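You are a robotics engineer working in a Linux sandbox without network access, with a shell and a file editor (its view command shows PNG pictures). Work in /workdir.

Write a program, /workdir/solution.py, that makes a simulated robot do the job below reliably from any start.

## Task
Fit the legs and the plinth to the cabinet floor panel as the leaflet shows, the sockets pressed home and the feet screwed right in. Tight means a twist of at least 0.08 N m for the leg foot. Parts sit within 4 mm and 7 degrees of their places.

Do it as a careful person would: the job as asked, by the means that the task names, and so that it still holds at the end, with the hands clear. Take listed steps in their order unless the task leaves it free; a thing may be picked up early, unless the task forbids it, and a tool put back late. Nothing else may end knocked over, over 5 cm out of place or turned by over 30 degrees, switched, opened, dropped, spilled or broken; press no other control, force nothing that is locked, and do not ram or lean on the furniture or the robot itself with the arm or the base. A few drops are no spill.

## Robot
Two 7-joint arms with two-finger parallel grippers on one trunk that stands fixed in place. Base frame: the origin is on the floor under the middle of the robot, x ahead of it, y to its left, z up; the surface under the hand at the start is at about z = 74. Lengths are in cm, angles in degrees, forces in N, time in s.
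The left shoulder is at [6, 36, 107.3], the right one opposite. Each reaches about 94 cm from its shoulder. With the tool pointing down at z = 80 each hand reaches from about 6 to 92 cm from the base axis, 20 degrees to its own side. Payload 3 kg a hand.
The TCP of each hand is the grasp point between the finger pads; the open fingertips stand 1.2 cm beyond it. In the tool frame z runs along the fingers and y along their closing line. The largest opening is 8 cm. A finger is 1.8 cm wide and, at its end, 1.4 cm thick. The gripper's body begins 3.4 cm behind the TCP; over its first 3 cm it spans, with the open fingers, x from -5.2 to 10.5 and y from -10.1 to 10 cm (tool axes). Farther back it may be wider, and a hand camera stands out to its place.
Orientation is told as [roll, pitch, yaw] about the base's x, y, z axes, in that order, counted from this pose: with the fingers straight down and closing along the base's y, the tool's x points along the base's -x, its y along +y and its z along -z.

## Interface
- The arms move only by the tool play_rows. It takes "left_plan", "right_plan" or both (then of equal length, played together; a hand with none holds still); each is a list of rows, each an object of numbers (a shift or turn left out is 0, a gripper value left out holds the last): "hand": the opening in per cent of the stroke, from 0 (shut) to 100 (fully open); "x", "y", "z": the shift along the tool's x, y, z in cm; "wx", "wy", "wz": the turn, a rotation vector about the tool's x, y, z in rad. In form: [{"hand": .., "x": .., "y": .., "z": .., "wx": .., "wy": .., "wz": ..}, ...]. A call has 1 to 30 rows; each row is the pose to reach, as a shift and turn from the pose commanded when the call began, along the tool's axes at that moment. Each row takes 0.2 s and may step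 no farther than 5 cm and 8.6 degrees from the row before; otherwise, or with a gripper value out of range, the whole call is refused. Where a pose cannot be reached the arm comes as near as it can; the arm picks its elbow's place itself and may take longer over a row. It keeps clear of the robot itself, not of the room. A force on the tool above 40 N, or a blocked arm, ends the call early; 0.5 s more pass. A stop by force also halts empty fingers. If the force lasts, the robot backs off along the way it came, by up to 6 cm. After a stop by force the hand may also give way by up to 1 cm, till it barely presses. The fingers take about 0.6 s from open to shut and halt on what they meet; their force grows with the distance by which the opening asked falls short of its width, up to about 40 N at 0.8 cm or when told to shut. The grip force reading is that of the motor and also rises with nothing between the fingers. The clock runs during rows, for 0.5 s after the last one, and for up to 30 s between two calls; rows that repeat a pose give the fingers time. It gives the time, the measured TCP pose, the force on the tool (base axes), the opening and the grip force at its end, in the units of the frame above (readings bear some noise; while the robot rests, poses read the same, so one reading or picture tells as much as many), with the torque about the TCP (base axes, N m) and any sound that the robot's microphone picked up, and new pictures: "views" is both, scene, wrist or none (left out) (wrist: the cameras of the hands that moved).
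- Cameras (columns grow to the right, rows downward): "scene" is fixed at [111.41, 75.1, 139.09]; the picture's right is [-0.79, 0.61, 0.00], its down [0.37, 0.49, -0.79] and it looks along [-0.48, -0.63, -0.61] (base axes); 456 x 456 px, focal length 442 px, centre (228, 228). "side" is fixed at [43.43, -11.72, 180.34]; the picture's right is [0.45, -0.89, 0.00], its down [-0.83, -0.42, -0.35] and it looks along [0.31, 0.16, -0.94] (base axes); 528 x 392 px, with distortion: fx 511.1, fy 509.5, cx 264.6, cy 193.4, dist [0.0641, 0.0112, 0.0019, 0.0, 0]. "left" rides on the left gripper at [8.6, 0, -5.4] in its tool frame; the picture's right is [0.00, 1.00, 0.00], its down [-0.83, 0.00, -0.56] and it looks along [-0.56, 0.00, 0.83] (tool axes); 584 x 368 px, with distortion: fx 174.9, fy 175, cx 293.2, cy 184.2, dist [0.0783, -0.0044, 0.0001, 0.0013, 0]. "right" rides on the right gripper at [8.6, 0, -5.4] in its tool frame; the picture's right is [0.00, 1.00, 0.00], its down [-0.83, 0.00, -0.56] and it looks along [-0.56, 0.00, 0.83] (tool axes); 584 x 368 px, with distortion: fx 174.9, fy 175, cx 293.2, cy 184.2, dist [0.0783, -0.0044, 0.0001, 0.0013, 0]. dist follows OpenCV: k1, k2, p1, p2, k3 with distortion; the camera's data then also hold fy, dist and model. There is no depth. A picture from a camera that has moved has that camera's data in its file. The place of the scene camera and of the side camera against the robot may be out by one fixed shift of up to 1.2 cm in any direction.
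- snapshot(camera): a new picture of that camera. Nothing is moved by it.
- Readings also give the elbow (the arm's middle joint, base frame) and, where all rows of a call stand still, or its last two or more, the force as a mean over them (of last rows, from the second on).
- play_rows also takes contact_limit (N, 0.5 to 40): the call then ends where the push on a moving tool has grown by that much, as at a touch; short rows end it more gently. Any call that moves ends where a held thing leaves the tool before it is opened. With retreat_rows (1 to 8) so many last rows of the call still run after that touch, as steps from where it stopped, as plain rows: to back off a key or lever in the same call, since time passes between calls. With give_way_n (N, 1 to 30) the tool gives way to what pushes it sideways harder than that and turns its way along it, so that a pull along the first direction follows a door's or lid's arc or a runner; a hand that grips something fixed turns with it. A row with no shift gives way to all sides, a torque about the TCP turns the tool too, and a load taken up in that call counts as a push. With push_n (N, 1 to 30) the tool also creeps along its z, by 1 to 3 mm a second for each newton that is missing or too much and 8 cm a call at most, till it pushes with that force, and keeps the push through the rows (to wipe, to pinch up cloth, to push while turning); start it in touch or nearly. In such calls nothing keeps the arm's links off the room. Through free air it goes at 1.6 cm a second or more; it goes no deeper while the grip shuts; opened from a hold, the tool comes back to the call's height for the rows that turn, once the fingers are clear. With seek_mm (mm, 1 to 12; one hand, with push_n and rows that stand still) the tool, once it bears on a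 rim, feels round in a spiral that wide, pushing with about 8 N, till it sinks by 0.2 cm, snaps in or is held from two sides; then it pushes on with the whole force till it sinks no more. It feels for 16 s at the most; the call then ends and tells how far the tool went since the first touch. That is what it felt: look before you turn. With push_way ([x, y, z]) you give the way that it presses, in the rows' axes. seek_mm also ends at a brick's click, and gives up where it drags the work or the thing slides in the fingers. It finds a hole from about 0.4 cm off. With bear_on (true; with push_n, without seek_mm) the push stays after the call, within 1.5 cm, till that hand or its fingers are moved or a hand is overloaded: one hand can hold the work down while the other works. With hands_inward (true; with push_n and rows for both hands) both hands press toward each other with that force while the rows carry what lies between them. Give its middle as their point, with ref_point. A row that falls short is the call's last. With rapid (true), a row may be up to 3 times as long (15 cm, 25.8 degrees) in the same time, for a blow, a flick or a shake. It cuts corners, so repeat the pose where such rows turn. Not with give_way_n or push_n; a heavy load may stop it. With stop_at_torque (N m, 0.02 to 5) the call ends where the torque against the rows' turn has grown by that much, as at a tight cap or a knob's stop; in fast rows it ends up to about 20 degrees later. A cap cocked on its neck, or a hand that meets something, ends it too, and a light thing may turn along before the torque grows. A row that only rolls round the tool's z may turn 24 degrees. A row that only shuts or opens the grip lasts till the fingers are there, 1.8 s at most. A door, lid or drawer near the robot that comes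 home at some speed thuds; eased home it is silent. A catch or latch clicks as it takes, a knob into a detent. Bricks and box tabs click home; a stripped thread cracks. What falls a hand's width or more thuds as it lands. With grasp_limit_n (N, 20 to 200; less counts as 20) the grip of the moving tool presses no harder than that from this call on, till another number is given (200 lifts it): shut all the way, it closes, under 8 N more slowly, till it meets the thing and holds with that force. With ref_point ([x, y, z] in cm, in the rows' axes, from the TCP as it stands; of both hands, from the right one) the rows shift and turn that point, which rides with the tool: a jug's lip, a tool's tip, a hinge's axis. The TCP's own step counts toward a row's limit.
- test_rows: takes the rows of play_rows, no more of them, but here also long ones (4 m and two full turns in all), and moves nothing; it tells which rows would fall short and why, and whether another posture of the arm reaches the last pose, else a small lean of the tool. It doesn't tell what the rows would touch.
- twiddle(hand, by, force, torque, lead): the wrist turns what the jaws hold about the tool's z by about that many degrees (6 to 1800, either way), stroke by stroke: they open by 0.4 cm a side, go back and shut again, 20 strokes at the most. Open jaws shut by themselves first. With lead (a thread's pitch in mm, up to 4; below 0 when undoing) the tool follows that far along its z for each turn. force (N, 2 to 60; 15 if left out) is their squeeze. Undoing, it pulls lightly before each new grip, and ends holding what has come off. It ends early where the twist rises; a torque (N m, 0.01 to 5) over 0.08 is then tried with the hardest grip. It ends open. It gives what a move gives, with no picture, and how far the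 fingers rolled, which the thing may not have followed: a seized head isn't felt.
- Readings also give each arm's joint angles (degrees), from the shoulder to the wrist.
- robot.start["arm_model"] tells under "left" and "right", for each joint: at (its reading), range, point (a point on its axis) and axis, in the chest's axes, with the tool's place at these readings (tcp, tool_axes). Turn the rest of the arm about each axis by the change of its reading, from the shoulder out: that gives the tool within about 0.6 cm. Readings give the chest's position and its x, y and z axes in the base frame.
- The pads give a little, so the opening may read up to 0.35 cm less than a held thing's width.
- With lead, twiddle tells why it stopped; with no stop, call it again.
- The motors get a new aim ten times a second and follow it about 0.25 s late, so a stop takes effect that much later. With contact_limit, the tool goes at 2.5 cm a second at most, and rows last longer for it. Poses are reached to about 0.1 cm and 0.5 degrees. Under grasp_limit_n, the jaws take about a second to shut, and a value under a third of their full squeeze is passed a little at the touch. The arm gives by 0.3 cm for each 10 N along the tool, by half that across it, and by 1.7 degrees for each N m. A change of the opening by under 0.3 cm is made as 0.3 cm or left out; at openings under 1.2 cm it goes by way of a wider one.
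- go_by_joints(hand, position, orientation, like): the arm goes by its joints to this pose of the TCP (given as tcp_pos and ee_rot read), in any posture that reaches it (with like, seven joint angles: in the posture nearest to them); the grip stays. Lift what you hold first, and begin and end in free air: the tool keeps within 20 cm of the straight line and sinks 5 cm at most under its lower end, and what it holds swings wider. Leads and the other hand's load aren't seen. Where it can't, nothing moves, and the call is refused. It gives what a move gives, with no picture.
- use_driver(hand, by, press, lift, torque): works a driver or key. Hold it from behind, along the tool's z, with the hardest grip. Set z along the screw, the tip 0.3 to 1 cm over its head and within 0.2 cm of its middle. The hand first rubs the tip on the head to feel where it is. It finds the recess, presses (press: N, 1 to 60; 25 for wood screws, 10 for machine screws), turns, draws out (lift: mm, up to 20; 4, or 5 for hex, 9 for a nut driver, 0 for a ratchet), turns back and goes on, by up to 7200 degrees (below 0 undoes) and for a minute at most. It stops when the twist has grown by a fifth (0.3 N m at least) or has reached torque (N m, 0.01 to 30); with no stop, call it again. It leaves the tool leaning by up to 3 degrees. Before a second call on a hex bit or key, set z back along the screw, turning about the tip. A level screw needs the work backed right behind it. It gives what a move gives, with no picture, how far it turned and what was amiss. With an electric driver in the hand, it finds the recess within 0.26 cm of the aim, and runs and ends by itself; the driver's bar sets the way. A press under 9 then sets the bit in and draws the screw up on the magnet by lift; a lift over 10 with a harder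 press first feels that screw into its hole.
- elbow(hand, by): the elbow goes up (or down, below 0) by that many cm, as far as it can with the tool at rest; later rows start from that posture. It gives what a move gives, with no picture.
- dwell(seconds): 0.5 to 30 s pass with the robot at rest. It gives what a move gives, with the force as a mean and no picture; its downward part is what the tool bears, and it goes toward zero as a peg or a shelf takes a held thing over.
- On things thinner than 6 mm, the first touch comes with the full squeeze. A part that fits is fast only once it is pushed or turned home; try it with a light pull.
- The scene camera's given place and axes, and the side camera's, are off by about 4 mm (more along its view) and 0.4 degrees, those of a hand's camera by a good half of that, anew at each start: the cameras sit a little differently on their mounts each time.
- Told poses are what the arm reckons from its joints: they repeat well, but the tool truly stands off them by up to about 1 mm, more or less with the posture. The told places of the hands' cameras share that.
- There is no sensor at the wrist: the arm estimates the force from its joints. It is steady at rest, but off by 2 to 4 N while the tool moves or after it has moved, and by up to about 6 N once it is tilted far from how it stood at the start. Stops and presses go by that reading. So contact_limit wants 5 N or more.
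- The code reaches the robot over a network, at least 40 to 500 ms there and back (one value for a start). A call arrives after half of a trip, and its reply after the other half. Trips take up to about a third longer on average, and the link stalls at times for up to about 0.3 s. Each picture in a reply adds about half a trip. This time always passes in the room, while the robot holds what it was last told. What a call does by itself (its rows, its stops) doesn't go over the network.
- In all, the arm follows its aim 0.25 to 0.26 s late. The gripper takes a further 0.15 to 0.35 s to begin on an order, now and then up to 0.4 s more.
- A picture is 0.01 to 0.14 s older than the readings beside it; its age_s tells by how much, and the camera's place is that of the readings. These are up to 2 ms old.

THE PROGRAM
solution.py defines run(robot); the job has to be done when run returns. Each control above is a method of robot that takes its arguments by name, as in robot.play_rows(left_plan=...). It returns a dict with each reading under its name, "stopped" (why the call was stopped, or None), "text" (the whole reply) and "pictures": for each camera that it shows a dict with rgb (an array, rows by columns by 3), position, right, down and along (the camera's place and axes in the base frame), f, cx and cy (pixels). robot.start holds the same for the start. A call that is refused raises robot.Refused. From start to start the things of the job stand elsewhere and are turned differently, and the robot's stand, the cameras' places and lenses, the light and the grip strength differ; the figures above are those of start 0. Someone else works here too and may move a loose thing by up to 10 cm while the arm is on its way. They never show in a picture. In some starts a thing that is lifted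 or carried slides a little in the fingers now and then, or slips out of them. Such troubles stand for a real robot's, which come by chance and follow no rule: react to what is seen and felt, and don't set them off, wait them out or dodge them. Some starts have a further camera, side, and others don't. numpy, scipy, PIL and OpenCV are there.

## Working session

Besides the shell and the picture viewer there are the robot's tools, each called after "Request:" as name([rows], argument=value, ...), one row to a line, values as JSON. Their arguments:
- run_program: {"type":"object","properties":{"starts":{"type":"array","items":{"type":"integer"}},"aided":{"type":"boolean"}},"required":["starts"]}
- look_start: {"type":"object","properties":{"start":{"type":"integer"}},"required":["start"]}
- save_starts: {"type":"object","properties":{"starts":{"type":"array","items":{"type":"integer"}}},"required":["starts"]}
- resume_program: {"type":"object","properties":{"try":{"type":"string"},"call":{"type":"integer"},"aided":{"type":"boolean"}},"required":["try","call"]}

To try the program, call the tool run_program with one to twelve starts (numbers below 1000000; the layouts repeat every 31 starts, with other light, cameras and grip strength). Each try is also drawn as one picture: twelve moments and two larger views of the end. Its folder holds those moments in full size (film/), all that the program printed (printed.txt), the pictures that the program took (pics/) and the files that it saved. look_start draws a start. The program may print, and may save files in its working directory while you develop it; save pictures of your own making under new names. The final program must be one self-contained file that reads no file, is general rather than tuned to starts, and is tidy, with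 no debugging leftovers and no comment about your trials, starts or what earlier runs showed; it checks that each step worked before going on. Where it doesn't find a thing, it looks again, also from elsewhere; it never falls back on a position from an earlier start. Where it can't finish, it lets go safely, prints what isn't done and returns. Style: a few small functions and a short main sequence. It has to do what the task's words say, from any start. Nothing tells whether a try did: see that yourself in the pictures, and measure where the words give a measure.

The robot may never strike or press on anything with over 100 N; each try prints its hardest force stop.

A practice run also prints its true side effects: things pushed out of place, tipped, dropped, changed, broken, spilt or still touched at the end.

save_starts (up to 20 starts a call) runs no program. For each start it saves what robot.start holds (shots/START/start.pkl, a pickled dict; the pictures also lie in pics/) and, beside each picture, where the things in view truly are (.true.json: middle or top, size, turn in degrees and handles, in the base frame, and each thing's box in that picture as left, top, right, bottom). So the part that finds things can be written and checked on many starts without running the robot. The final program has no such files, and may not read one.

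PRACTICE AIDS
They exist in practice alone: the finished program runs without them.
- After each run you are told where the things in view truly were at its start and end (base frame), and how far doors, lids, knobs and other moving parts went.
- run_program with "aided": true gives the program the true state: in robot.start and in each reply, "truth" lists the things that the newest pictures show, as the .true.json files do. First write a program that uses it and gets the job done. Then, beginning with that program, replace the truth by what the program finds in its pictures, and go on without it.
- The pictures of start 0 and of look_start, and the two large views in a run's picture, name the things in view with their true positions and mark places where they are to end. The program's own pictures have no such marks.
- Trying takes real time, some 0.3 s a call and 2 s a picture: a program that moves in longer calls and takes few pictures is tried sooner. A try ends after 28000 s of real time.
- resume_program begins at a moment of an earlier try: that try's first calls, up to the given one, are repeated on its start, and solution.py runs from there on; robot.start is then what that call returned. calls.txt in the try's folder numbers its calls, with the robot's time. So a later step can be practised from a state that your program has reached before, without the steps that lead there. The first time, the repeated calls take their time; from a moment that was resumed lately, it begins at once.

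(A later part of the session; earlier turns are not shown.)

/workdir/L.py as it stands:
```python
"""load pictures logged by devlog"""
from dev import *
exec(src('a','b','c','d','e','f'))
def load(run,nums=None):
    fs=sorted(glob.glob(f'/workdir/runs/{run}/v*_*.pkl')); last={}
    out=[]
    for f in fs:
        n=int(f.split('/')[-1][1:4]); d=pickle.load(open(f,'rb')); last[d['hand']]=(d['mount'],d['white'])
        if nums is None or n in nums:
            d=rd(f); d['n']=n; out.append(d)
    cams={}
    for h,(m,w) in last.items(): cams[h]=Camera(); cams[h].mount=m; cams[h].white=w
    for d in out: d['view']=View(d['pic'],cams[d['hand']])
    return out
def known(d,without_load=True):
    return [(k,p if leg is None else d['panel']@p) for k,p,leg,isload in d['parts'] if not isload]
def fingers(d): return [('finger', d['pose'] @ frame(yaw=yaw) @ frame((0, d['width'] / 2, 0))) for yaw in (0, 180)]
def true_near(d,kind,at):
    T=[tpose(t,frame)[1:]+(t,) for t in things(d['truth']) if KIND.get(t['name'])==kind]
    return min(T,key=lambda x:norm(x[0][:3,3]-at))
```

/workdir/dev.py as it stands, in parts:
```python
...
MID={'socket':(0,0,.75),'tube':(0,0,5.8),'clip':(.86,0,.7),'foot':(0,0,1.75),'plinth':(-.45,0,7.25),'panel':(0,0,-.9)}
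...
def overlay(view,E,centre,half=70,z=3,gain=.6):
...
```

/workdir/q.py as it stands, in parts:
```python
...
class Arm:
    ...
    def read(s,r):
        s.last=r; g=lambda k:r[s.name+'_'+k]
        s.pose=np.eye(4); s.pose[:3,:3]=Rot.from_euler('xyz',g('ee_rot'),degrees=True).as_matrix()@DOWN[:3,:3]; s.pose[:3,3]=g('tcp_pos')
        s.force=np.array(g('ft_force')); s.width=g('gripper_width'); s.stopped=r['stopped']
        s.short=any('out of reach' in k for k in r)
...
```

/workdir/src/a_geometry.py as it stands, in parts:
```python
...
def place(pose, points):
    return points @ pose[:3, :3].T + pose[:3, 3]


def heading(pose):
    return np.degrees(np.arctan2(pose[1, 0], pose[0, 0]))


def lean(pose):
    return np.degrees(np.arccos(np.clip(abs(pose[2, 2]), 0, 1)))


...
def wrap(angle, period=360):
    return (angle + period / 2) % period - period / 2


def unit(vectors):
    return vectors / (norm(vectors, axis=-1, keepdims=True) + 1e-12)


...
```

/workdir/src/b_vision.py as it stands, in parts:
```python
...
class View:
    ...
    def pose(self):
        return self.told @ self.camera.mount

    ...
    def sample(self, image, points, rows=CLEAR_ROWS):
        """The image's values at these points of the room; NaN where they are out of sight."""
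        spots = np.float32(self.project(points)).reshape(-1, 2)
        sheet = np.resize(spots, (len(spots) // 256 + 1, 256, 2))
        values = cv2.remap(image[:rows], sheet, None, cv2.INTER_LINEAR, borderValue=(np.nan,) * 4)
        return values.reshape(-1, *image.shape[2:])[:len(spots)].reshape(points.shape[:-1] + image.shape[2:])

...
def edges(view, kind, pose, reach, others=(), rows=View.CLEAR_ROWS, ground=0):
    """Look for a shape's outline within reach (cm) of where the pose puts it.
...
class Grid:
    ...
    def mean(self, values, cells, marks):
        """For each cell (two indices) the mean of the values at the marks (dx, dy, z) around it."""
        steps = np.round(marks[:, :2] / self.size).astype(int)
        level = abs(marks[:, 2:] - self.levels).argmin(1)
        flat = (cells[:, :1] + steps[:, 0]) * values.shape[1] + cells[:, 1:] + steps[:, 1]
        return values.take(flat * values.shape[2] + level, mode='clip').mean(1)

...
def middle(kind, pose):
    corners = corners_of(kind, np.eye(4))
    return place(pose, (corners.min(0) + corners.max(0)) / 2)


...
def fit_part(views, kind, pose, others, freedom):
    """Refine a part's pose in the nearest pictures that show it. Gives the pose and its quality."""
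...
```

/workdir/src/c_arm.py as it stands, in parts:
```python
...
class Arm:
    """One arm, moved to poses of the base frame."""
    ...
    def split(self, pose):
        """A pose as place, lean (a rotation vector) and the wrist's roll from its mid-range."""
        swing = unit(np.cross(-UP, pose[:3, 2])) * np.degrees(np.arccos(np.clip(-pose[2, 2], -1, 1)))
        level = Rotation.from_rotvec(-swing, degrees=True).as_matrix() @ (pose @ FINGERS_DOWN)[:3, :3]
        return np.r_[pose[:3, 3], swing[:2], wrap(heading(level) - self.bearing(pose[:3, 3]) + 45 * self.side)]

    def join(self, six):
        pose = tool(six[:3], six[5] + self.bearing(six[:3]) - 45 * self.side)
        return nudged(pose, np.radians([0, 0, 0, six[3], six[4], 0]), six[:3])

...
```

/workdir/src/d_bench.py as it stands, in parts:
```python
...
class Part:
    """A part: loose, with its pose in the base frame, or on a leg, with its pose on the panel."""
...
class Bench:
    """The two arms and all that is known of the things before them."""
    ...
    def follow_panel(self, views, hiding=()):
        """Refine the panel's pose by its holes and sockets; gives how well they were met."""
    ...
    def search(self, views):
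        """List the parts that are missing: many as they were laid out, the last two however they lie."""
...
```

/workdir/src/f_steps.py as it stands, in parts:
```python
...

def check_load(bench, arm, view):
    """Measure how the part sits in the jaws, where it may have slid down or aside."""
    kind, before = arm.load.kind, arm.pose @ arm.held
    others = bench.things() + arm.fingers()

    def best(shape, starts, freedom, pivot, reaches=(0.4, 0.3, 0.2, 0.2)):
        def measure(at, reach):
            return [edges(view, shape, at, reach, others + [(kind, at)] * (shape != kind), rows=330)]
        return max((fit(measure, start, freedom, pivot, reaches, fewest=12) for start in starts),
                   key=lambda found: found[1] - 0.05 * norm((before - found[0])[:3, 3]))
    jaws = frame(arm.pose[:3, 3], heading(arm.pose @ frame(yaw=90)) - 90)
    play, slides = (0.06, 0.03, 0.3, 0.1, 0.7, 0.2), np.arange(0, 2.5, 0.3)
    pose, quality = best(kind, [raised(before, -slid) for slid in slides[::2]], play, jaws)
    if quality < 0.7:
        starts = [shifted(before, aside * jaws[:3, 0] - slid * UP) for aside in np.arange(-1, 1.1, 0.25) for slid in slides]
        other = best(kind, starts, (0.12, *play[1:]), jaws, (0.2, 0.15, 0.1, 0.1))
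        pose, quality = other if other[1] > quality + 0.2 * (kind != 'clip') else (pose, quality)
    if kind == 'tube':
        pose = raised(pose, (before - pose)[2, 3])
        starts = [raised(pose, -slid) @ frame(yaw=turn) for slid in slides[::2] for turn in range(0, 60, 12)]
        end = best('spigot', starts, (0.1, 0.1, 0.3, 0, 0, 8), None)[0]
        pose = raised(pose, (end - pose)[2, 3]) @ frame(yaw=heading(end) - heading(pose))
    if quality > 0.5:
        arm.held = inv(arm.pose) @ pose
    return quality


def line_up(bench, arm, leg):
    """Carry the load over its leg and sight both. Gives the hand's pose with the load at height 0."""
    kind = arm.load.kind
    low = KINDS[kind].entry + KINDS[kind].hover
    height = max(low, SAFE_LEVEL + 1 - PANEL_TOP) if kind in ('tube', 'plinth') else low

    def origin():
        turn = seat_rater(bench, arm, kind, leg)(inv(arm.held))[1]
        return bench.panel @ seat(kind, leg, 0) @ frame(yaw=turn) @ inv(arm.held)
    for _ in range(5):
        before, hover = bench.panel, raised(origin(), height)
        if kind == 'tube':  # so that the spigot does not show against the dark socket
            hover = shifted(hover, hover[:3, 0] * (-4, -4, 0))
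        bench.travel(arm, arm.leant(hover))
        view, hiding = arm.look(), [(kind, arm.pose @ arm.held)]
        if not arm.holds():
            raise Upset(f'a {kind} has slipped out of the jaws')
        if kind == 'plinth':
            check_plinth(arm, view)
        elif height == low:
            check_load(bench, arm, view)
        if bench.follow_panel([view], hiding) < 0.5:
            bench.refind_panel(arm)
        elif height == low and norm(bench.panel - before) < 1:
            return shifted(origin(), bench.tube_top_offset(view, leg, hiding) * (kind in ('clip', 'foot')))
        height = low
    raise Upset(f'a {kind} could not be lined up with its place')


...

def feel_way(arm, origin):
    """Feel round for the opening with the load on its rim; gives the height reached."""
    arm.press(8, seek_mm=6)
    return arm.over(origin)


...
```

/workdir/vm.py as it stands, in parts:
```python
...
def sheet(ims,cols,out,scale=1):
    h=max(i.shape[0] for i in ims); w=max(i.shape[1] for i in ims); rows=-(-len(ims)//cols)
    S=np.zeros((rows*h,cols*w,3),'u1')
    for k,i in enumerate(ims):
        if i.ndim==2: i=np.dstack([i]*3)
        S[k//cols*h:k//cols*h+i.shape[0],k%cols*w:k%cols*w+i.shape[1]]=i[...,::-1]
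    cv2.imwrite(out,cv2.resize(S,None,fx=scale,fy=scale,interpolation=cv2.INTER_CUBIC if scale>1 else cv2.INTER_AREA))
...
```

```bash
cd /workdir && grep -hE "plinth_offset|check_plinth" runs/029*/log.txt | cut -c1-140
```

```text
1155s #418 check_plinth v92 w1.59 err[-0.    0.08 -0.03] yaw-0.1 lean0.0/0
1158s #420 check_plinth v93 w1.59 err[-0.02  0.09 -0.14] yaw0.0 lean0.0/0
1174s #431 plinth_offset v96 -0.22 true -0.30 by legs(6) -0.28 clips [-3.0, -3.0]
1196s #445 plinth_offset v100 -0.13 true -0.10 by legs(6) -0.08 clips [-2.0, -1.0]
1259s #413 check_plinth v92 w1.59 err[-0.01 -0.09 -0.09] yaw-0.5 lean0.1/0
1262s #415 check_plinth v93 w1.59 err[-0.04 -0.1  -0.02] yaw-0.4 lean0.0/0
1282s #426 plinth_offset v96 -0.01 true 0.01 by legs(6) -0.02 clips [0.0, 1.0]
1202s #421 check_plinth v94 w1.6 err[-0.04  0.08  0.03] yaw-0.2 lean0.3/0
1204s #423 check_plinth v95 w1.6 err[ 0.03  0.13 -0.09] yaw-0.2 lean0.4/0
1222s #434 plinth_offset v98 -0.09 true -0.11 by legs(6) -0.08 clips [0.0, 0.0]
1270s #475 check_plinth v114 w1.61 err[ 0.    0.1  -0.22] yaw0.0 lean0.2/1
1272s #477 check_plinth v115 w1.61 err[ 0.02  0.13 -0.15] yaw-0.3 lean0.0/1
1288s #487 plinth_offset v118 -0.02 true -0.04 by legs(6) -0.09 clips [0.0, -1.0]
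```

```bash
cd /workdir && cat > lt.sh <<'EOF'
#!/bin/bash
# lt.sh run from to : log between two call numbers
awk -v a=$2 -v b=$3 '{n=substr($2,2)+0} n>=a&&n<=b' runs/$1/log.txt | grep -vE "${4:-travel|sits|refind_panel|follow_panel.*q(0\.[89]|1)| go \{.contact}" | sed -E "s/ +/ /g; s/\[ /[/g; s/the commanded pos.*//; s/\(left hand\)|\(right hand\)//; s/'push_n': /p/; s/'stop_at_torque': //; s/^[0-9]+s //; s/ <-.*//" | cut -c1-${5:-135}
EOF
chmod +x lt.sh; ./lt.sh 029_start337 200 277; echo; ./lt.sh 029_start340 170 440 | cut -c1-120 | head -90
```

```text
#201 inspect True socket 1 socket[74.8 -0.8 76.6]y92t0
#201 next_move tube [84.66 -29.35 74.38] -> leg 0 right tilt 24 cost 3.0
#205 sight v54 moved 0.11 err[0.02 0.04 -0.02] yaw4.3 lean0.1/0
#207 sight v55 moved 0.10 err[0.11 0.09 -0.02] yaw4.4 lean0.1/0
#210 grip {} [84.79, -29.19, 83.62] F [-0.8, 0.7, 2.2] w 3.15 
#213 follow_panel v56 q0.00 err[0.08 0.09 0. ] yaw-0.2 lean0.0/0
#219 check_load v59 tube q0.63 w3.15 err[0.53 0.49 -0.44] yaw3.8 lean8.5/8
#223 sink h1.81 off[0. 0.03]
#224 press {p6, 0.15} [74.03, 16.48, 87.63] F [-1.5, 1.1, 7.1] w 3.15 
#225 sink h1.81 off[0.11 0.03]
#226 press {p6, 0.15} [73.98, 16.44, 87.6] F [0.3, -1.7, 6.5] w 3.15 
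#227 sink h1.78 off[0. -0.01]
#228 press {p6, 0.15} [73.97, 16.63, 87.6] F [-1.1, 0.1, -0.1] w 3.15 row 10 : the torque grew by th 
#230 sink h1.77 off[-0.01 0.19]
#231 press {p6, 0.15} [73.79, 16.81, 87.61] F [-0.7, -1.9, 6.1] w 3.15 
#232 sink h1.79 off[-0.2 0.41]
#233 press {p6, 0.15} [73.74, 16.92, 87.6] F [-1.8, -0.2, 7.1] w 3.15 {'right hand out of reach, approached as far as the arm can': 'ro
#234 press {p12} [73.72, 16.92, 87.59] F [-2.0, -0.4, 12.0] w 3.15 
#239 follow_panel v60 q0.00 err[0. 0.05 0. ] yaw-0.3 lean0.0/0
#245 check_load v63 tube q0.82 w3.15 err[0.32 0.4 -0.57] yaw3.2 lean7.6/7
#249 sink h2.01 off[0.06 0.1 ]
#250 press {p6, 0.15} [74.18, 16.75, 87.59] F [-1.4, 0.7, 4.3] w 3.15 
#251 sink h2.02 off[0.16 0.12]
#252 press {p6, 0.15} [74.19, 16.7, 87.59] F [-1.2, -1.1, 6.6] w 3.15 
#253 sink h2.00 off[0.14 0.11]
#254 press {p6, 0.15} [74.21, 16.67, 87.57] F [-2.5, 0.8, 5.7] w 3.15 
#255 sink h2.00 off[0.15 0.03]
#256 press {p6, 0.15} [74.32, 16.46, 87.59] F [-2.0, 2.3, 1.9] w 3.15 row 15 : the torque grew by th 
#258 sink h2.02 off[0.26 -0.15]
#259 press {p6, 0.15} [74.33, 16.54, 87.59] F [-0.8, 1.1, 5.4] w 3.15 
#260 press {p12} [74.35, 16.58, 87.58] F [-2.0, 0.3, 11.8] w 3.15 
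#265 follow_panel v64 q0.00 err[-0.05 0.05 0. ] yaw-0.3 lean0.0/0
#271 check_load v67 tube q0.82 w3.15 err[0.23 0.29 -0.45] yaw-5.6 lean8.0/6
#275 sink h2.09 off[-0.01 0. ]
#276 press {p6, 0.15} [74.18, 16.8, 87.56] F [-1.8, 2.0, 4.4] w 3.15 
#277 sink h2.09 off[-0.03 0.01]

#171 check_load v43 tube q0.59 w3.12 err[0.5 0.3 -0.25] yaw8.1 lean16.0/16
#175 sink h2.19 off[0.05 0.05]
#176 press {p6, 0.15} [74.74, 18.67, 87.59] F [-2.7, -0.6, 5.6] w 3.12 
#177 sink h2.18 off[0.11 0.05]
#178 press {p6, 0.15} [74.84, 18.5, 87.59] F [-0.1, -0.7, 5.1] w 3.12 
#179 sink h2.18 off[0.09 -0.08]
#180 press {p6, 0.15} [74.71, 18.59, 87.57] F [0.4, 3.6, 4.8] w 3.12 {'right hand out of reach, approached as far as the
#181 sink h2.16 off[-0.03 -0.02]
#182 press {p6, 0.15} [74.71, 18.34, 87.57] F [0.5, -1.4, 0.2] w 3.12 row 9 : the torque grew by the 
#184 sink h2.17 off[-0.02 -0.27]
#185 press {p6, 0.15} [74.84, 18.28, 87.58] F [0.2, -0.5, 6.1] w 3.12 
#186 press {p12} [74.84, 18.31, 87.57] F [0.4, -1.0, 12.2] w 3.12 
#191 follow_panel v44 q0.00 err[-0.01 0.12 0. ] yaw0.0 lean0.0/0
#195 follow_panel v46 q0.74 err[-0.06 0.03 0. ] yaw0.1 lean0.0/0
#197 check_load v47 tube q0.80 w3.12 err[0.53 0.48 -0.34] yaw8.3 lean15.9/14
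#197 follow_panel v47 q0.63 err[-0.04 0.07 0. ] yaw0.0 lean0.0/0
#201 sink h2.06 off[0. 0.03]
#202 press {p6, 0.15} [74.78, 18.59, 87.56] F [-1.0, -1.1, 5.2] w 3.12 
#203 sink h2.05 off[0.04 0.02]
#204 press {p6, 0.15} [74.92, 18.5, 87.54] F [2.1, -1.4, 4.6] w 3.12 
#205 sink h2.03 off[0.14 -0. ]
#206 press {p6, 0.15} [74.71, 18.51, 87.56] F [1.4, 0.7, 4.0] w 3.12 {'right hand out of reach, approached as far as the
#207 sink h2.06 off[-0.05 -0.04]
#208 press {p6, 0.15} [74.73, 18.34, 87.55] F [0.2, -1.1, 6.9] w 3.12 
#209 sink h2.05 off[0.02 -0.2 ]
#210 press {p6, 0.15} [74.61, 18.3, 87.55] F [1.2, -0.9, 4.2] w 3.12 {'right hand out of reach, approached as far as the
#211 press {p12} [74.63, 18.32, 87.54] F [0.3, -2.3, 12.1] w 3.12 
#216 follow_panel v48 q0.00 err[-0.04 0.07 0. ] yaw0.0 lean0.0/0
#220 follow_panel v50 q0.75 err[-0.04 0.09 0. ] yaw0.1 lean0.0/0
#222 check_load v51 tube q0.70 w3.12 err[0.57 0.52 -0.51] yaw6.6 lean16.0/13
#222 follow_panel v51 q0.32 err[-0.04 0.09 0. ] yaw0.1 lean0.0/0
#226 follow_panel v53 q0.76 err[-0.05 0.01 0. ] yaw-0.0 lean0.0/0
#228 check_load v54 tube q0.72 w3.12 err[0.53 0.5 -0.51] yaw-6.4 lean15.9/13
#228 follow_panel v54 q0.32 err[-0.05 0.01 0. ] yaw-0.0 lean0.0/0
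#232 follow_panel v56 q0.74 err[-0.04 -0. 0. ] yaw0.1 lean0.0/0
#234 check_load v57 tube q0.65 w3.12 err[0.4 0.48 -0.5 ] yaw3.7 lean15.7/13
#234 follow_panel v57 q0.49 err[-0.04 -0. 0. ] yaw0.1 lean0.0/0
#238 follow_panel v59 q0.74 err[0.01 0.05 0. ] yaw0.2 lean0.0/0
#240 check_load v60 tube q0.84 w3.12 err[0.53 0.48 -0.49] yaw3.0 lean15.8/13
#240 follow_panel v60 q0.38 err[0.01 0.05 0. ] yaw0.2 lean0.0/0
#244 follow_panel v62 q0.76 err[-0.03 0.02 0. ] yaw0.1 lean0.0/0
#244 UPSET a tube could not be lined up with its place line_up
#249 grip {} [83.55, -29.37, 85.57] F [1.2, 1.0, 0.0] w 4.52 
#251 grip {} [83.45, -29.28, 90.51] F [2.3, -1.2, -0.7] w 5.92 
#287 search v76 missing 0 foot[73.4 -25.4 76.1] foot[73.5 -15.4 76.1] foot[64.3 -33.4 75.7] tube[83. -11.5 80.2] foot[64
#287 next_move tube [82.92 -23.58 74.38] -> leg 0 right tilt 24 cost 4.1
#289 sight v77 moved 0.45 err[0.24 0.23 -0.02] yaw1.8 lean0.0/0
#291 sight v78 moved 0.05 err[0.21 0.28 -0.02] yaw1.9 lean0.0/0
#294 grip {} [83.21, -23.22, 83.58] F [-0.6, 0.1, 1.7] w 3.12 
#297 follow_panel v79 q0.00 err[0.04 0.08 -0. ] yaw0.1 lean0.0/0
#301 follow_panel v81 q0.75 err[0.03 -0. 0. ] yaw0.1 lean0.0/0
#303 check_load v82 tube q0.92 w3.12 err[0.22 0.31 0. ] yaw0.7 lean15.8/16
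#303 follow_panel v82 q0.65 err[-0. 0.06 0. ] yaw0.3 lean0.0/0
#307 sink h2.51 off[0. -0.04]
#308 press {p6, 0.15} [74.59, 18.62, 87.57] F [1.3, 0.3, 5.2] w 3.12 
#309 sink h2.50 off[-0.1 0.09]
#310 press {p6, 0.15} [74.72, 18.37, 87.55] F [0.9, -1.6, 5.5] w 3.12 
#311 sink h2.47 off[0. -0.1]
#312 press {p6, 0.15} [74.53, 18.64, 87.55] F [0.6, -0.8, 0.4] w 3.12 row 14 : the torque grew by th 
#314 sink h2.48 off[-0.14 0.11]
#315 press {p6, 0.15} [74.46, 18.65, 87.56] F [-1.1, -2.4, 4.7] w 3.12 {'right hand out of reach, approached as far as t
#316 sink h2.49 off[-0.2 0.18]
#317 press {p6, 0.15} [74.45, 18.63, 87.55] F [-0.2, -1.7, 5.8] w 3.1 {'right hand out of reach, approached as far as th
#318 press {p12} [74.46, 18.66, 87.55] F [-1.6, -3.7, 11.8] w 3.1 
#323 follow_panel v83 q0.00 err[-0. 0.06 0. ] yaw0.3 lean0.0/0
#327 follow_panel v85 q0.75 err[-0.08 0.07 0. ] yaw0.2 lean0.0/0
#329 check_load v86 tube q0.91 w3.1 err[0.34 0.34 -0.04] yaw0.7 lean15.3/14
#329 follow_panel v86 q0.76 err[-0.07 0.04 0. ] yaw0.1 lean0.0/0
#333 sink h2.37 off[0.07 -0.04]
#334 press {p6, 0.15} [74.74, 18.5, 87.54] F [-1.4, 0.6, 3.9] w 3.1 
#335 sink h2.35 off[0.06 0.04]
#336 press {p6, 0.15} [74.87, 18.48, 87.53] F [0.3, 1.1, 4.9] w 3.1 
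#337 sink h2.36 off[0.15 -0.06]
#338 press {p6, 0.15} [74.66, 18.55, 87.53] F [-1.9, 1.5, 0.6] w 3.1 row 21 : the torque grew by th {'right hand out of 
#340 sink h2.36 off[-0.03 0.06]
#341 press {p6, 0.15} [74.72, 18.52, 87.54] F [0.1, 1.8, -0.9] w 3.1 row 10 : the torque grew by th 
#343 sink h2.37 off[0.07 -0. ]
#344 press {p6, 0.15} [74.86, 18.52, 87.53] F [-0.1, 0.1, 6.3] w 3.1 
#345 press {p12} [74.86, 18.55, 87.52] F [-0.6, -1.2, 12.1] w 3.1 
#350 follow_panel v87 q0.00 err[-0.07 0.04 0. ] yaw0.1 lean0.0/0
#354 follow_panel v89 q0.75 err[-0.02 0.05 0. ] yaw0.1 lean0.0/0
#356 check_load v90 tube q0.90 w3.1 err[0.34 0.31 -0.18] yaw1.6 lean16.0/14
#356 follow_panel v90 q0.50 err[-0.02 0.05 0. ] yaw0.1 lean0.0/0
#360 follow_panel v92 q0.74 err[-0.11 -0.03 0. ] yaw0.2 lean0.0/0
#362 check_load v93 tube q0.87 w3.1 err[0.32 0.31 -0.12] yaw2.1 lean15.8/14
#362 follow_panel v93 q0.44 err[-0.11 -0.03 0. ] yaw0.2 lean0.0/0
#366 follow_panel v95 q0.75 err[-0.05 0. 0. ] yaw0.2 lean0.0/0
#368 check_load v96 tube q0.88 w3.1 err[0.33 0.31 -0.15] yaw3.4 lean15.7/14
#368 follow_panel v96 q0.52 err[-0.08 0.09 0. ] yaw0.3 lean0.0/0
#372 sink h2.19 off[0. -0.04]
```

```bash
cd /workdir && cat > h30.py <<'EOF'
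"""per-move statistics: h30.py kind [runs pattern]"""
import re,glob,collections,sys,numpy as np
kind=sys.argv[1]; C=collections.defaultdict(list)
for f in sorted(glob.glob('runs/'+(sys.argv[2] if len(sys.argv)>2 else '0[23][4-9]')+'*/log.txt')):
    t=open(f).read()
    for seg in re.split(r'next_move ',t)[1:]:
        if not seg.startswith(kind): continue
        h=re.search(r'leg (\d) (\w+) tilt (\d+) cost (\S+)',seg); w=re.findall(r'check_load v\d+ \w+ q(\S+) w\S+ err\[(.*?)\] yaw(\S+) lean([\d.]+)',seg)
        if not w: continue
        s=re.findall(r'sight v\d+ moved \S+ err\[(.*?)\]',seg[:seg.index('grip {}')]); e=np.array(w[0][1].split(),float); s=np.array(s[-1].split(),float)
        seg=seg[:seg.index('inspect True')+12] if 'inspect True' in seg else seg
        C[h[2],int(h[3])].append((np.hypot(*s[:2]),np.hypot(*e[:2]),abs(e[2]),abs(float(w[0][2])),float(w[0][0]),float(w[0][3]),seg.count('stop_at_torque')+seg.count('feel_way'),len(w)>1,'inspect True' not in seg))
print('hand tilt n | sight xy, load xy, z, yaw, q, lean, sweeps, again, failed (mean / max)')
for k in sorted(C): a=np.array(C[k],float); print(k,len(a),a.mean(0).round(2),a.max(0).round(2)[:4])
EOF
python3 h30.py tube; python3 h30.py foot; python3 h30.py clip; python3 h30.py socket
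cat > h31.py <<'EOF'
from L import *
ims=[]
for run,n in (('029_start337',59),('029_start337',87),('029_start340',43),('029_start340',82),('029_start340',128),('029_start340',123)):
    d=load(run,[n])[0]; v=d['view']; tp=d['pose']; before=tp@d['held']; oth=known(d)+fingers(d); T,t=true_near(d,'tube',before[:3,3])
    print(run,n,'nominal-true, tool axes',tp[:3,:3].T@(middle('tube',before)-t['centre']),'base',middle('tube',before)-t['centre'],'lean %.0f/%s'%(lean(before),t['tilt']))
    ims.append(overlay(v,[edges(v,'tube',before,.2,oth,rows=330)],place(before,np.array([0,0,7.])),half=110,z=2))
sheet(ims,3,'o.png',1)
EOF
python3 h31.py
```

```text
hand tilt n | sight xy, load xy, z, yaw, q, lean, sweeps, again, failed (mean / max)
('left', 0) 12 [0.12 0.11 0.07 2.9  0.94 0.25 0.33 0.   0.  ] [ 0.22  0.17  0.16 10.5 ]
('left', 24) 3 [0.14 0.11 0.03 5.33 0.77 0.43 1.33 0.   0.  ] [0.21 0.2  0.04 9.  ]
('right', 0) 41 [0.12 0.13 0.08 4.71 0.84 2.86 1.02 0.   0.  ] [ 0.23  0.24  0.62 28.9 ]
('right', 12) 37 [0.16 0.15 0.05 3.7  0.91 1.65 0.86 0.03 0.  ] [0.33 0.32 0.14 9.2 ]
('right', 24) 16 [0.18 0.22 0.13 2.42 0.87 8.64 2.94 0.19 0.19] [0.54 0.72 0.44 8.1 ]
hand tilt n | sight xy, load xy, z, yaw, q, lean, sweeps, again, failed (mean / max)
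('left', 0) 20 [0.1  0.1  0.05 0.   0.76 0.21 0.   0.   0.  ] [0.16 0.34 0.22 0.  ]
('left', 14) 4 [0.13 0.14 0.06 0.   0.72 0.3  0.   0.   0.  ] [0.2  0.21 0.09 0.  ]
('right', 0) 33 [0.08 0.1  0.06 0.   0.74 0.24 0.06 0.06 0.  ] [0.16 0.34 0.39 0.  ]
('right', 14) 18 [0.07 0.14 0.1  0.   0.68 0.24 0.17 0.06 0.  ] [0.15 0.57 0.38 0.  ]
('right', 28) 10 [0.17 0.1  0.07 0.   0.7  0.27 0.   0.   0.  ] [0.38 0.23 0.19 0.  ]
hand tilt n | sight xy, load xy, z, yaw, q, lean, sweeps, again, failed (mean / max)
('left', 0) 23 [0.11 0.13 0.05 0.44 0.71 0.32 0.22 0.04 0.04] [0.23 0.63 0.11 1.2 ]
('left', 8) 22 [0.12 0.16 0.06 0.52 0.71 0.22 0.27 0.05 0.  ] [0.21 0.53 0.37 1.2 ]
hand tilt n | sight xy, load xy, z, yaw, q, lean, sweeps, again, failed (mean / max)
('left', 0) 70 [0.12 0.11 0.05 0.32 0.85 0.23 0.04 0.   0.  ] [0.3  0.28 0.2  1.  ]
('left', 12) 40 [0.12 0.12 0.06 0.51 0.78 0.3  0.68 0.02 0.02] [0.21 0.39 0.31 8.2 ]
('left', 25) 3 [0.11 0.06 0.05 0.7  0.73 0.17 0.   0.   0.  ] [0.2  0.12 0.09 1.3 ]
('right', 0) 2 [0.04 0.07 0.05 0.15 0.74 0.2  0.   0.   0.  ] [0.06 0.09 0.06 0.2 ]
029_start337 59 nominal-true, tool axes [-0.3  -0.07 -0.16] base [0.17 0.08 0.3 ] lean 8/8
029_start337 87 nominal-true, tool axes [-0.14 -0.05 -0.11] base [ 0.07 -0.04  0.17] lean 10/10
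029_start340 43 nominal-true, tool axes [-0.55 -0.02  0.21] base [0.49 0.27 0.19] lean 16/16
029_start340 82 nominal-true, tool axes [-0.36  0.03  0.17] base [0.24 0.3  0.1 ] lean 16/16
029_start340 128 nominal-true, tool axes [-0.32 -0.08  0.05] base [0.23 0.24 0.02] lean 0/1
029_start340 123 nominal-true, tool axes [-0.21  0.02 -0.09] base [0.12 0.15 0.11] lean 6/6
```

View /workdir/o.png

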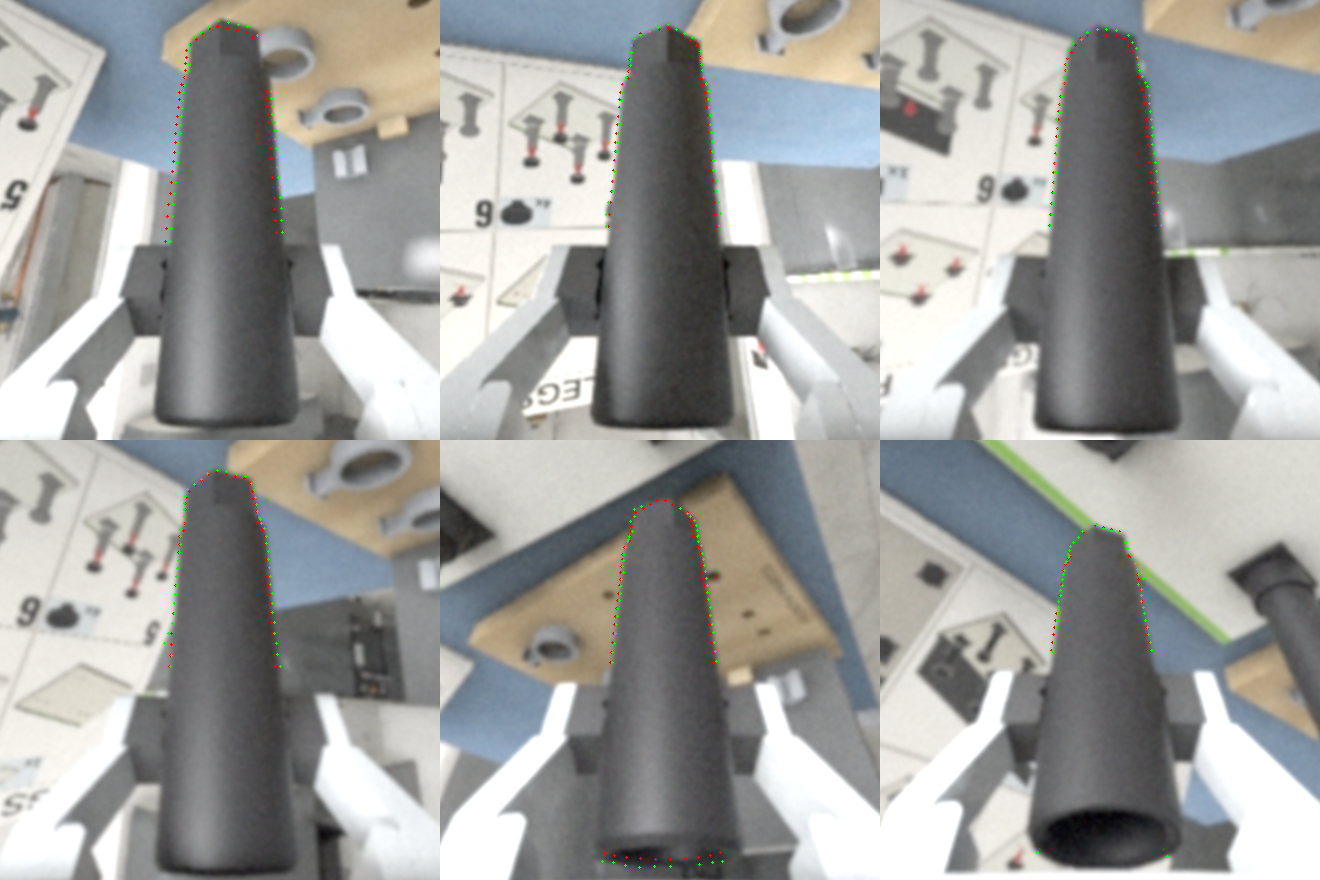

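```bash
cd /workdir && for s in 337 340; do grep -E "search" runs/029_start$s/log.txt | sed -E 's/ +/ /g; s/\[ /[/g; s/ (foot|clip|plinth|socket)\[[^]]*\](L[0-9]+)?//g' | head -12 | cut -c1-170; grep -oE "\('tube', \[(92|83.2|8[0-9].[0-9], -3[0-9])[^)]*\)" runs/029_start$s/truth.txt | tail -1; done; ls runs/029_start337 | tail -5; ls runs/029_start337/film
```

```text
92s #45 search v17 missing 0 tube[84.5 -11.4 80.2] tube[84.6 -23.4 80.2] tube[84.6 -17.3 80.2] tube[84.7 -29.3 80.2]
351s #156 search v45 missing 0 tube[84.5 -11.4 80.2] tube[84.6 -23.4 80.2] tube[84.6 -17.3 80.2] tube[84.7 -29.3 80.2]
757s #333 search v81 missing 0 tube[84.5 -11.4 80.2] tube[84.6 -23.4 80.2] tube[84.6 -17.3 80.2] tube[92.6 -28.9 77.1]L106
952s #435 search v108 missing 0 tube[92.6 -28.9 77.1]L106
1011s #461 search v118 missing 0 tube[92.6 -28.9 77.1]L106
1071s #487 search v128 missing 0 tube[92.6 -28.9 77.1]L106
1131s #513 search v138 missing 0 tube[92.6 -28.9 77.1]L106
1190s #539 search v148 missing 0 tube[92.6 -28.9 77.1]L106
1248s #565 search v158 missing 0 tube[92.6 -28.9 77.1]L106
1307s #591 search v168 missing 0 tube[92.6 -28.9 77.1]L106
1367s #617 search v178 missing 0 tube[92.6 -28.9 77.1]L106
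1428s #643 search v188 missing 0 tube[92.6 -28.9 77.1]L106
('tube', [92.5, -28.9, 77.1], -68.0, 106)
79s #45 search v17 missing 0 tube[83. -11.5 80.2] tube[82.9 -23.6 80.2] tube[83. -17.5 80.2] tube[82.9 -29.5 80.2]
547s #287 search v76 missing 0 tube[83. -11.5 80.2] tube[82.9 -23.6 80.2] tube[83. -17.5 80.2] tube[83.1 -36.7 76.9]L102
840s #432 search v110 missing 0 tube[83. -11.5 80.2] tube[83. -17.5 80.2] tube[83.1 -36.7 76.9]L102 tube[82.9 -23.8 80.5]
1099s #575 search v141 missing 0 tube[83.1 -36.7 76.9]L102
1152s #601 search v151 missing 0 tube[83.1 -36.7 76.9]L102
1203s #627 search v161 missing 0 tube[83.1 -36.7 76.9]L102
1257s #653 search v171 missing 0 tube[83.1 -36.7 76.9]L102
1310s #679 search v181 missing 0 tube[83.1 -36.7 76.9]L102
1362s #705 search v191 missing 0 tube[83.1 -36.7 76.9]L102
1415s #731 search v201 missing 0 tube[83.1 -36.7 76.9]L102
1468s #757 search v211 missing 0 tube[83.1 -36.7 76.9]L102
1520s #783 search v221 missing 0 tube[83.1 -36.7 76.9]L102
('tube', [83.2, -36.7, 76.7], -177.0, 102)
v184_look_from.pkl
v185_look_from.pkl
v186_look_from.pkl
v187_look_from.pkl
v188_look_from.pkl
00_0s.png
01_41s.png
02_87s.png
03_156s.png
04_219s.png
05_326s.png
06_467s.png
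07_644s.png
08_909s.png
09_1066s.png
10_1248s.png
11_1440s.png
```

View /workdir/runs/029_start337/film.png

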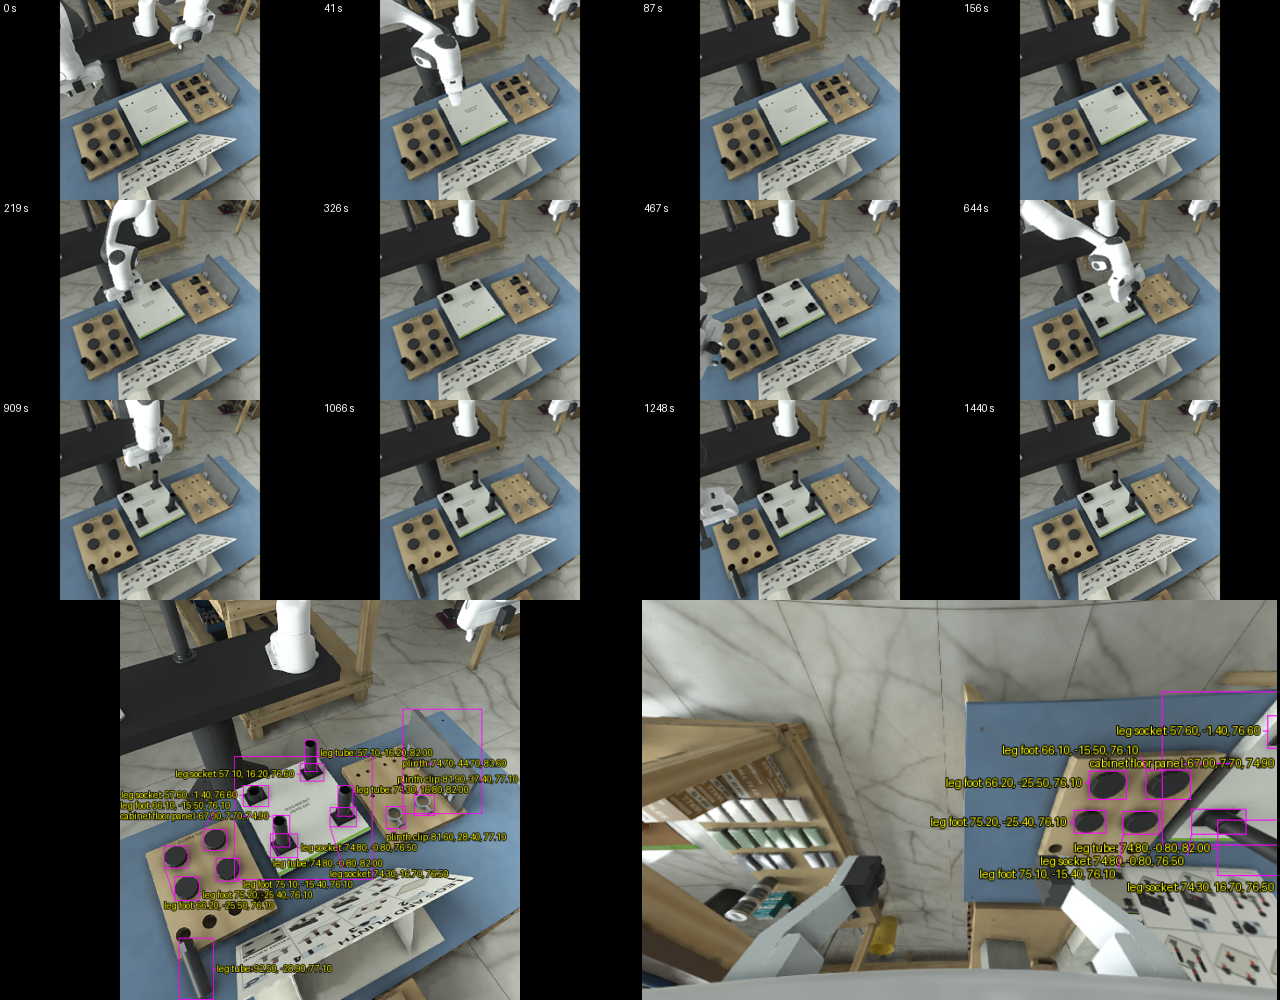

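```bash
cd /workdir && cat > h32.py <<'EOF'
"""sight errors: single view / with a crosswise survey view / survey only"""
from L import *
import collections
R=collections.defaultdict(list)
for r in sorted(glob.glob('runs/02[789]*')):
    run=r[5:]; fs=sorted(glob.glob(r+'/v*_*.pkl')); tags=[f.split('/')[-1][5:-4] for f in fs]
    last=[i+1 for i in range(len(fs)-1) if tags[i]=='approach' and tags[i+1]=='line_up']
    ds=load(run,list(range(1,18))+last); S=ds[:17]; sur=pickle.load(open(fs[17],'rb'))['parts']
    for d in ds[17:]:
        P=[(k,p) for k,p,leg,l in d['parts'] if leg is None]
        if not P: continue
        k,p=min(P,key=lambda q:norm((middle(*q)-d['pose'][:3,3])[:2]))
        s=min((q[1] for q in sur if q[0]==k),key=lambda q:norm(q-p))
        if norm((middle(k,p)-d['pose'][:3,3])[:2])>2.5 or norm((s-p)[:3,3])>.8 or p[2,2]<.99: continue
        try: T,t=true_near(d,k,p[:3,3])
        except ValueError: continue
        oth=[q for q in known(d) if norm(q[1]-p)>.01]; c=middle(k,p); v=d['view']; way=unit((c-v.eye)[:2])
        cand=[x['view'] for x in S if x['hand']==d['hand'] and np.isfinite(x['view'].sample(x['view'].light,c)) and norm(x['view'].eye-c)<40]
        if not cand: continue
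        cross=min(cand,key=lambda w:abs(unit((c-w.eye)[:2])@way)+norm(w.eye-c)/30)
        F=(1,1,.02,.1,.1,8); E=[fit_part(V,k,s,oth,F)[0] for V in ([v],[v,cross],[v]+cand)]+[s]
        R[k,round(lean(d['pose'])/12)].append([norm((place(e,np.array(MID[k],float))-t['centre'])[:2]) for e in E])
for k in sorted(R): a=np.array(R[k]); print(k,len(a),'rms',np.sqrt((a**2).mean(0)),'max',a.max(0))
EOF
time python3 h32.py
```

```text
('clip', 0) 14 rms [0.12 0.12 0.12 0.12] max [0.24 0.23 0.22 0.21]
('clip', 1) 17 rms [0.12 0.12 0.12 0.14] max [0.21 0.21 0.21 0.25]
('foot', 0) 37 rms [0.09 0.09 0.08 0.09] max [0.16 0.17 0.16 0.17]
('foot', 1) 15 rms [0.09 0.09 0.09 0.14] max [0.17 0.16 0.16 0.34]
('foot', 2) 1 rms [0.16 0.15 0.12 0.15] max [0.16 0.15 0.12 0.15]
('plinth', 0) 16 rms [0.15 0.13 0.12 0.13] max [0.35 0.21 0.19 0.21]
('socket', 0) 51 rms [0.12 0.12 0.11 0.11] max [0.3  0.29 0.26 0.23]
('socket', 1) 18 rms [0.13 0.13 0.13 0.15] max [0.21 0.2  0.2  0.23]
('tube', 0) 29 rms [0.13 0.09 0.08 0.08] max [0.3  0.19 0.16 0.17]
('tube', 1) 27 rms [0.17 0.1  0.08 0.07] max [0.31 0.21 0.17 0.13]
('tube', 2) 16 rms [0.15 0.07 0.07 0.08] max [0.3  0.14 0.13 0.12]
real	0m49.263s
user	0m46.389s
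sys	0m0.838s
```

```bash
cd /workdir && python3 - <<'EOF'
import re,glob,collections,numpy as np
C=collections.defaultdict(list)
for f in sorted(glob.glob('runs/02[4-9]*/log.txt')):
    for seg in re.split(r'check_load ',open(f).read())[1:]:
        m=re.match(r'v\d+ tube q\S+ w\S+ err\[(.*?)\]',seg); seg=re.split('inspect|UPSET',seg)[0]; h=re.findall(r'sink h(\S+)',seg)
        if m and h: e=np.array(m[1].split(),float); C[seg.count('stop_at_torque')].append((float(h[0]),round(float(h[0])-e[2],2),round(np.hypot(*e[:2]),2)))
for k in sorted(C): print(k,len(C[k]),'' if k==0 else ' '.join(f'{a}/{b}/{c}' for a,b,c in sorted(C[k])))
EOF
./lt.sh 029_start339 300 345 | grep -B6 -A3 UPSET
cat > h33.py <<'EOF'
"""first check_load of each tube, with variants"""
from L import *
import re
S=open('src/f_steps.py').read(); S=S[S.index('def check_load'):S.index('def line_up')]
V={'now':S,'nolat':S.replace("if quality < 0.7:","if quality < 0.7 and kind != 'tube':")}
V['y.07']=V['nolat'].replace("(0.06, 0.03, 0.3,","(0.06, 0.07, 0.3,")
V['x.15']=V['y.07'].replace("(0.06, 0.07, 0.3,","(0.15, 0.07, 0.15,")
F={}
for k,s in V.items(): exec(s); F[k]=check_load
R={k:[] for k in V}; R['nominal']=[]
for r in sorted(glob.glob('runs/02[4789]*')):
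    run=r[5:]; t=open(r+'/log.txt').read(); ns=[int(m[1]) for seg in t.split('next_move tube')[1:] if (m:=re.search(r'check_load v(\d+) tube',seg))]
    for d in load(run,set(ns)):
        B=Bench.__new__(Bench); B.panel=d['panel']; B.parts=[]; arm=Arm.__new__(Arm); B.arms=[arm]
        for k,p,leg,l in d['parts']:
            q=Part(k,p); q.leg=leg; B.parts.append(q)
            if l: arm.load=q
        T,tt=true_near(d,'tube',(d['pose']@d['held'])[:3,3])
        for k in R:
            arm.pose,arm.held,arm.width=d['pose'],d['held'],d['width']; q=F[k](B,arm,d['view']) if k in F else 0
            e=place(arm.pose@arm.held,np.array(MID['tube'],float))-tt['centre']; R[k].append([np.hypot(*e[:2]),abs(e[2]),abs(wrap(heading(arm.pose@arm.held)-heading(T),60)),q])
for k,a in R.items(): a=np.array(a); print(k,len(a),'mean',a.mean(0),'p90',np.percentile(a,90,axis=0),'max',a.max(0),'q<.7:',(a[:,3]<.7).sum())
EOF
time python3 h33.py
```

```text
0 55 
1 26 2.0/2.18/0.12 2.07/2.19/0.2 2.09/2.23/0.26 2.13/2.1/0.15 2.14/2.15/0.11 2.16/2.07/0.12 2.16/2.24/0.17 2.17/2.13/0.1 2.18/2.18/0.11 2.19/2.16/0.09 2.19/2.16/0.12 2.19/2.17/0.06 2.19/2.19/0.27 2.22/2.15/0.11 2.22/2.21/0.05 2.23/2.18/0.2 2.23/2.23/0.11 2.24/2.29/0.08 2.25/2.19/0.13 2.25/2.19/0.32 2.26/2.13/0.2 2.26/2.21/0.1 2.28/2.23/0.03 2.28/2.32/0.13 2.29/2.27/0.1 2.3/2.38/0.16
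2 18 1.61/2.23/0.16 2.0/2.19/0.11 2.13/2.16/0.25 2.14/2.26/0.08 2.16/2.11/0.22 2.2/2.16/0.26 2.21/2.13/0.33 2.21/2.14/0.08 2.21/2.2/0.24 2.22/2.29/0.17 2.25/2.21/0.08 2.26/2.21/0.17 2.26/2.29/0.04 2.27/2.16/0.01 2.27/2.25/0.05 2.28/2.26/0.11 2.31/2.11/0.09 2.33/2.26/0.09
3 6 2.08/2.15/0.24 2.16/2.3/0.13 2.22/2.24/0.06 2.23/2.2/0.09 2.23/2.52/0.2 2.28/2.35/0.13
4 1 2.19/2.31/0.22
5 9 1.81/2.25/0.72 2.01/2.58/0.51 2.06/2.4/0.72 2.09/2.54/0.37 2.19/2.34/0.45 2.19/2.44/0.58 2.37/2.41/0.48 2.51/2.51/0.38 2.54/2.58/0.32
now 109 mean [0.15 0.08 3.89 0.88] p90 [0.25 0.16 8.77 0.98] max [ 0.73  0.72 28.89  1.  ] q<.7: 11
nolat 109 mean [0.14 0.08 3.78 0.87] p90 [0.24 0.16 8.77 0.98] max [ 0.58  0.62 19.1   1.  ] q<.7: 12
y.07 109 mean [0.14 0.07 4.11 0.91] p90 [0.23 0.13 8.92 1.  ] max [ 0.58  0.62 23.9   1.  ] q<.7: 6
x.15 109 mean [0.14 0.06 3.87 0.9 ] p90 [0.21 0.13 8.95 1.  ] max [ 0.59  0.61 24.85  1.  ] q<.7: 5
nominal 109 mean [0.15 0.09 5.47 0.  ] p90 [ 0.25  0.14 15.05  0.  ] max [ 0.56  1.81 25.98  0.  ] q<.7: 109
real	2m34.935s
user	2m31.272s
sys	0m0.601s
```

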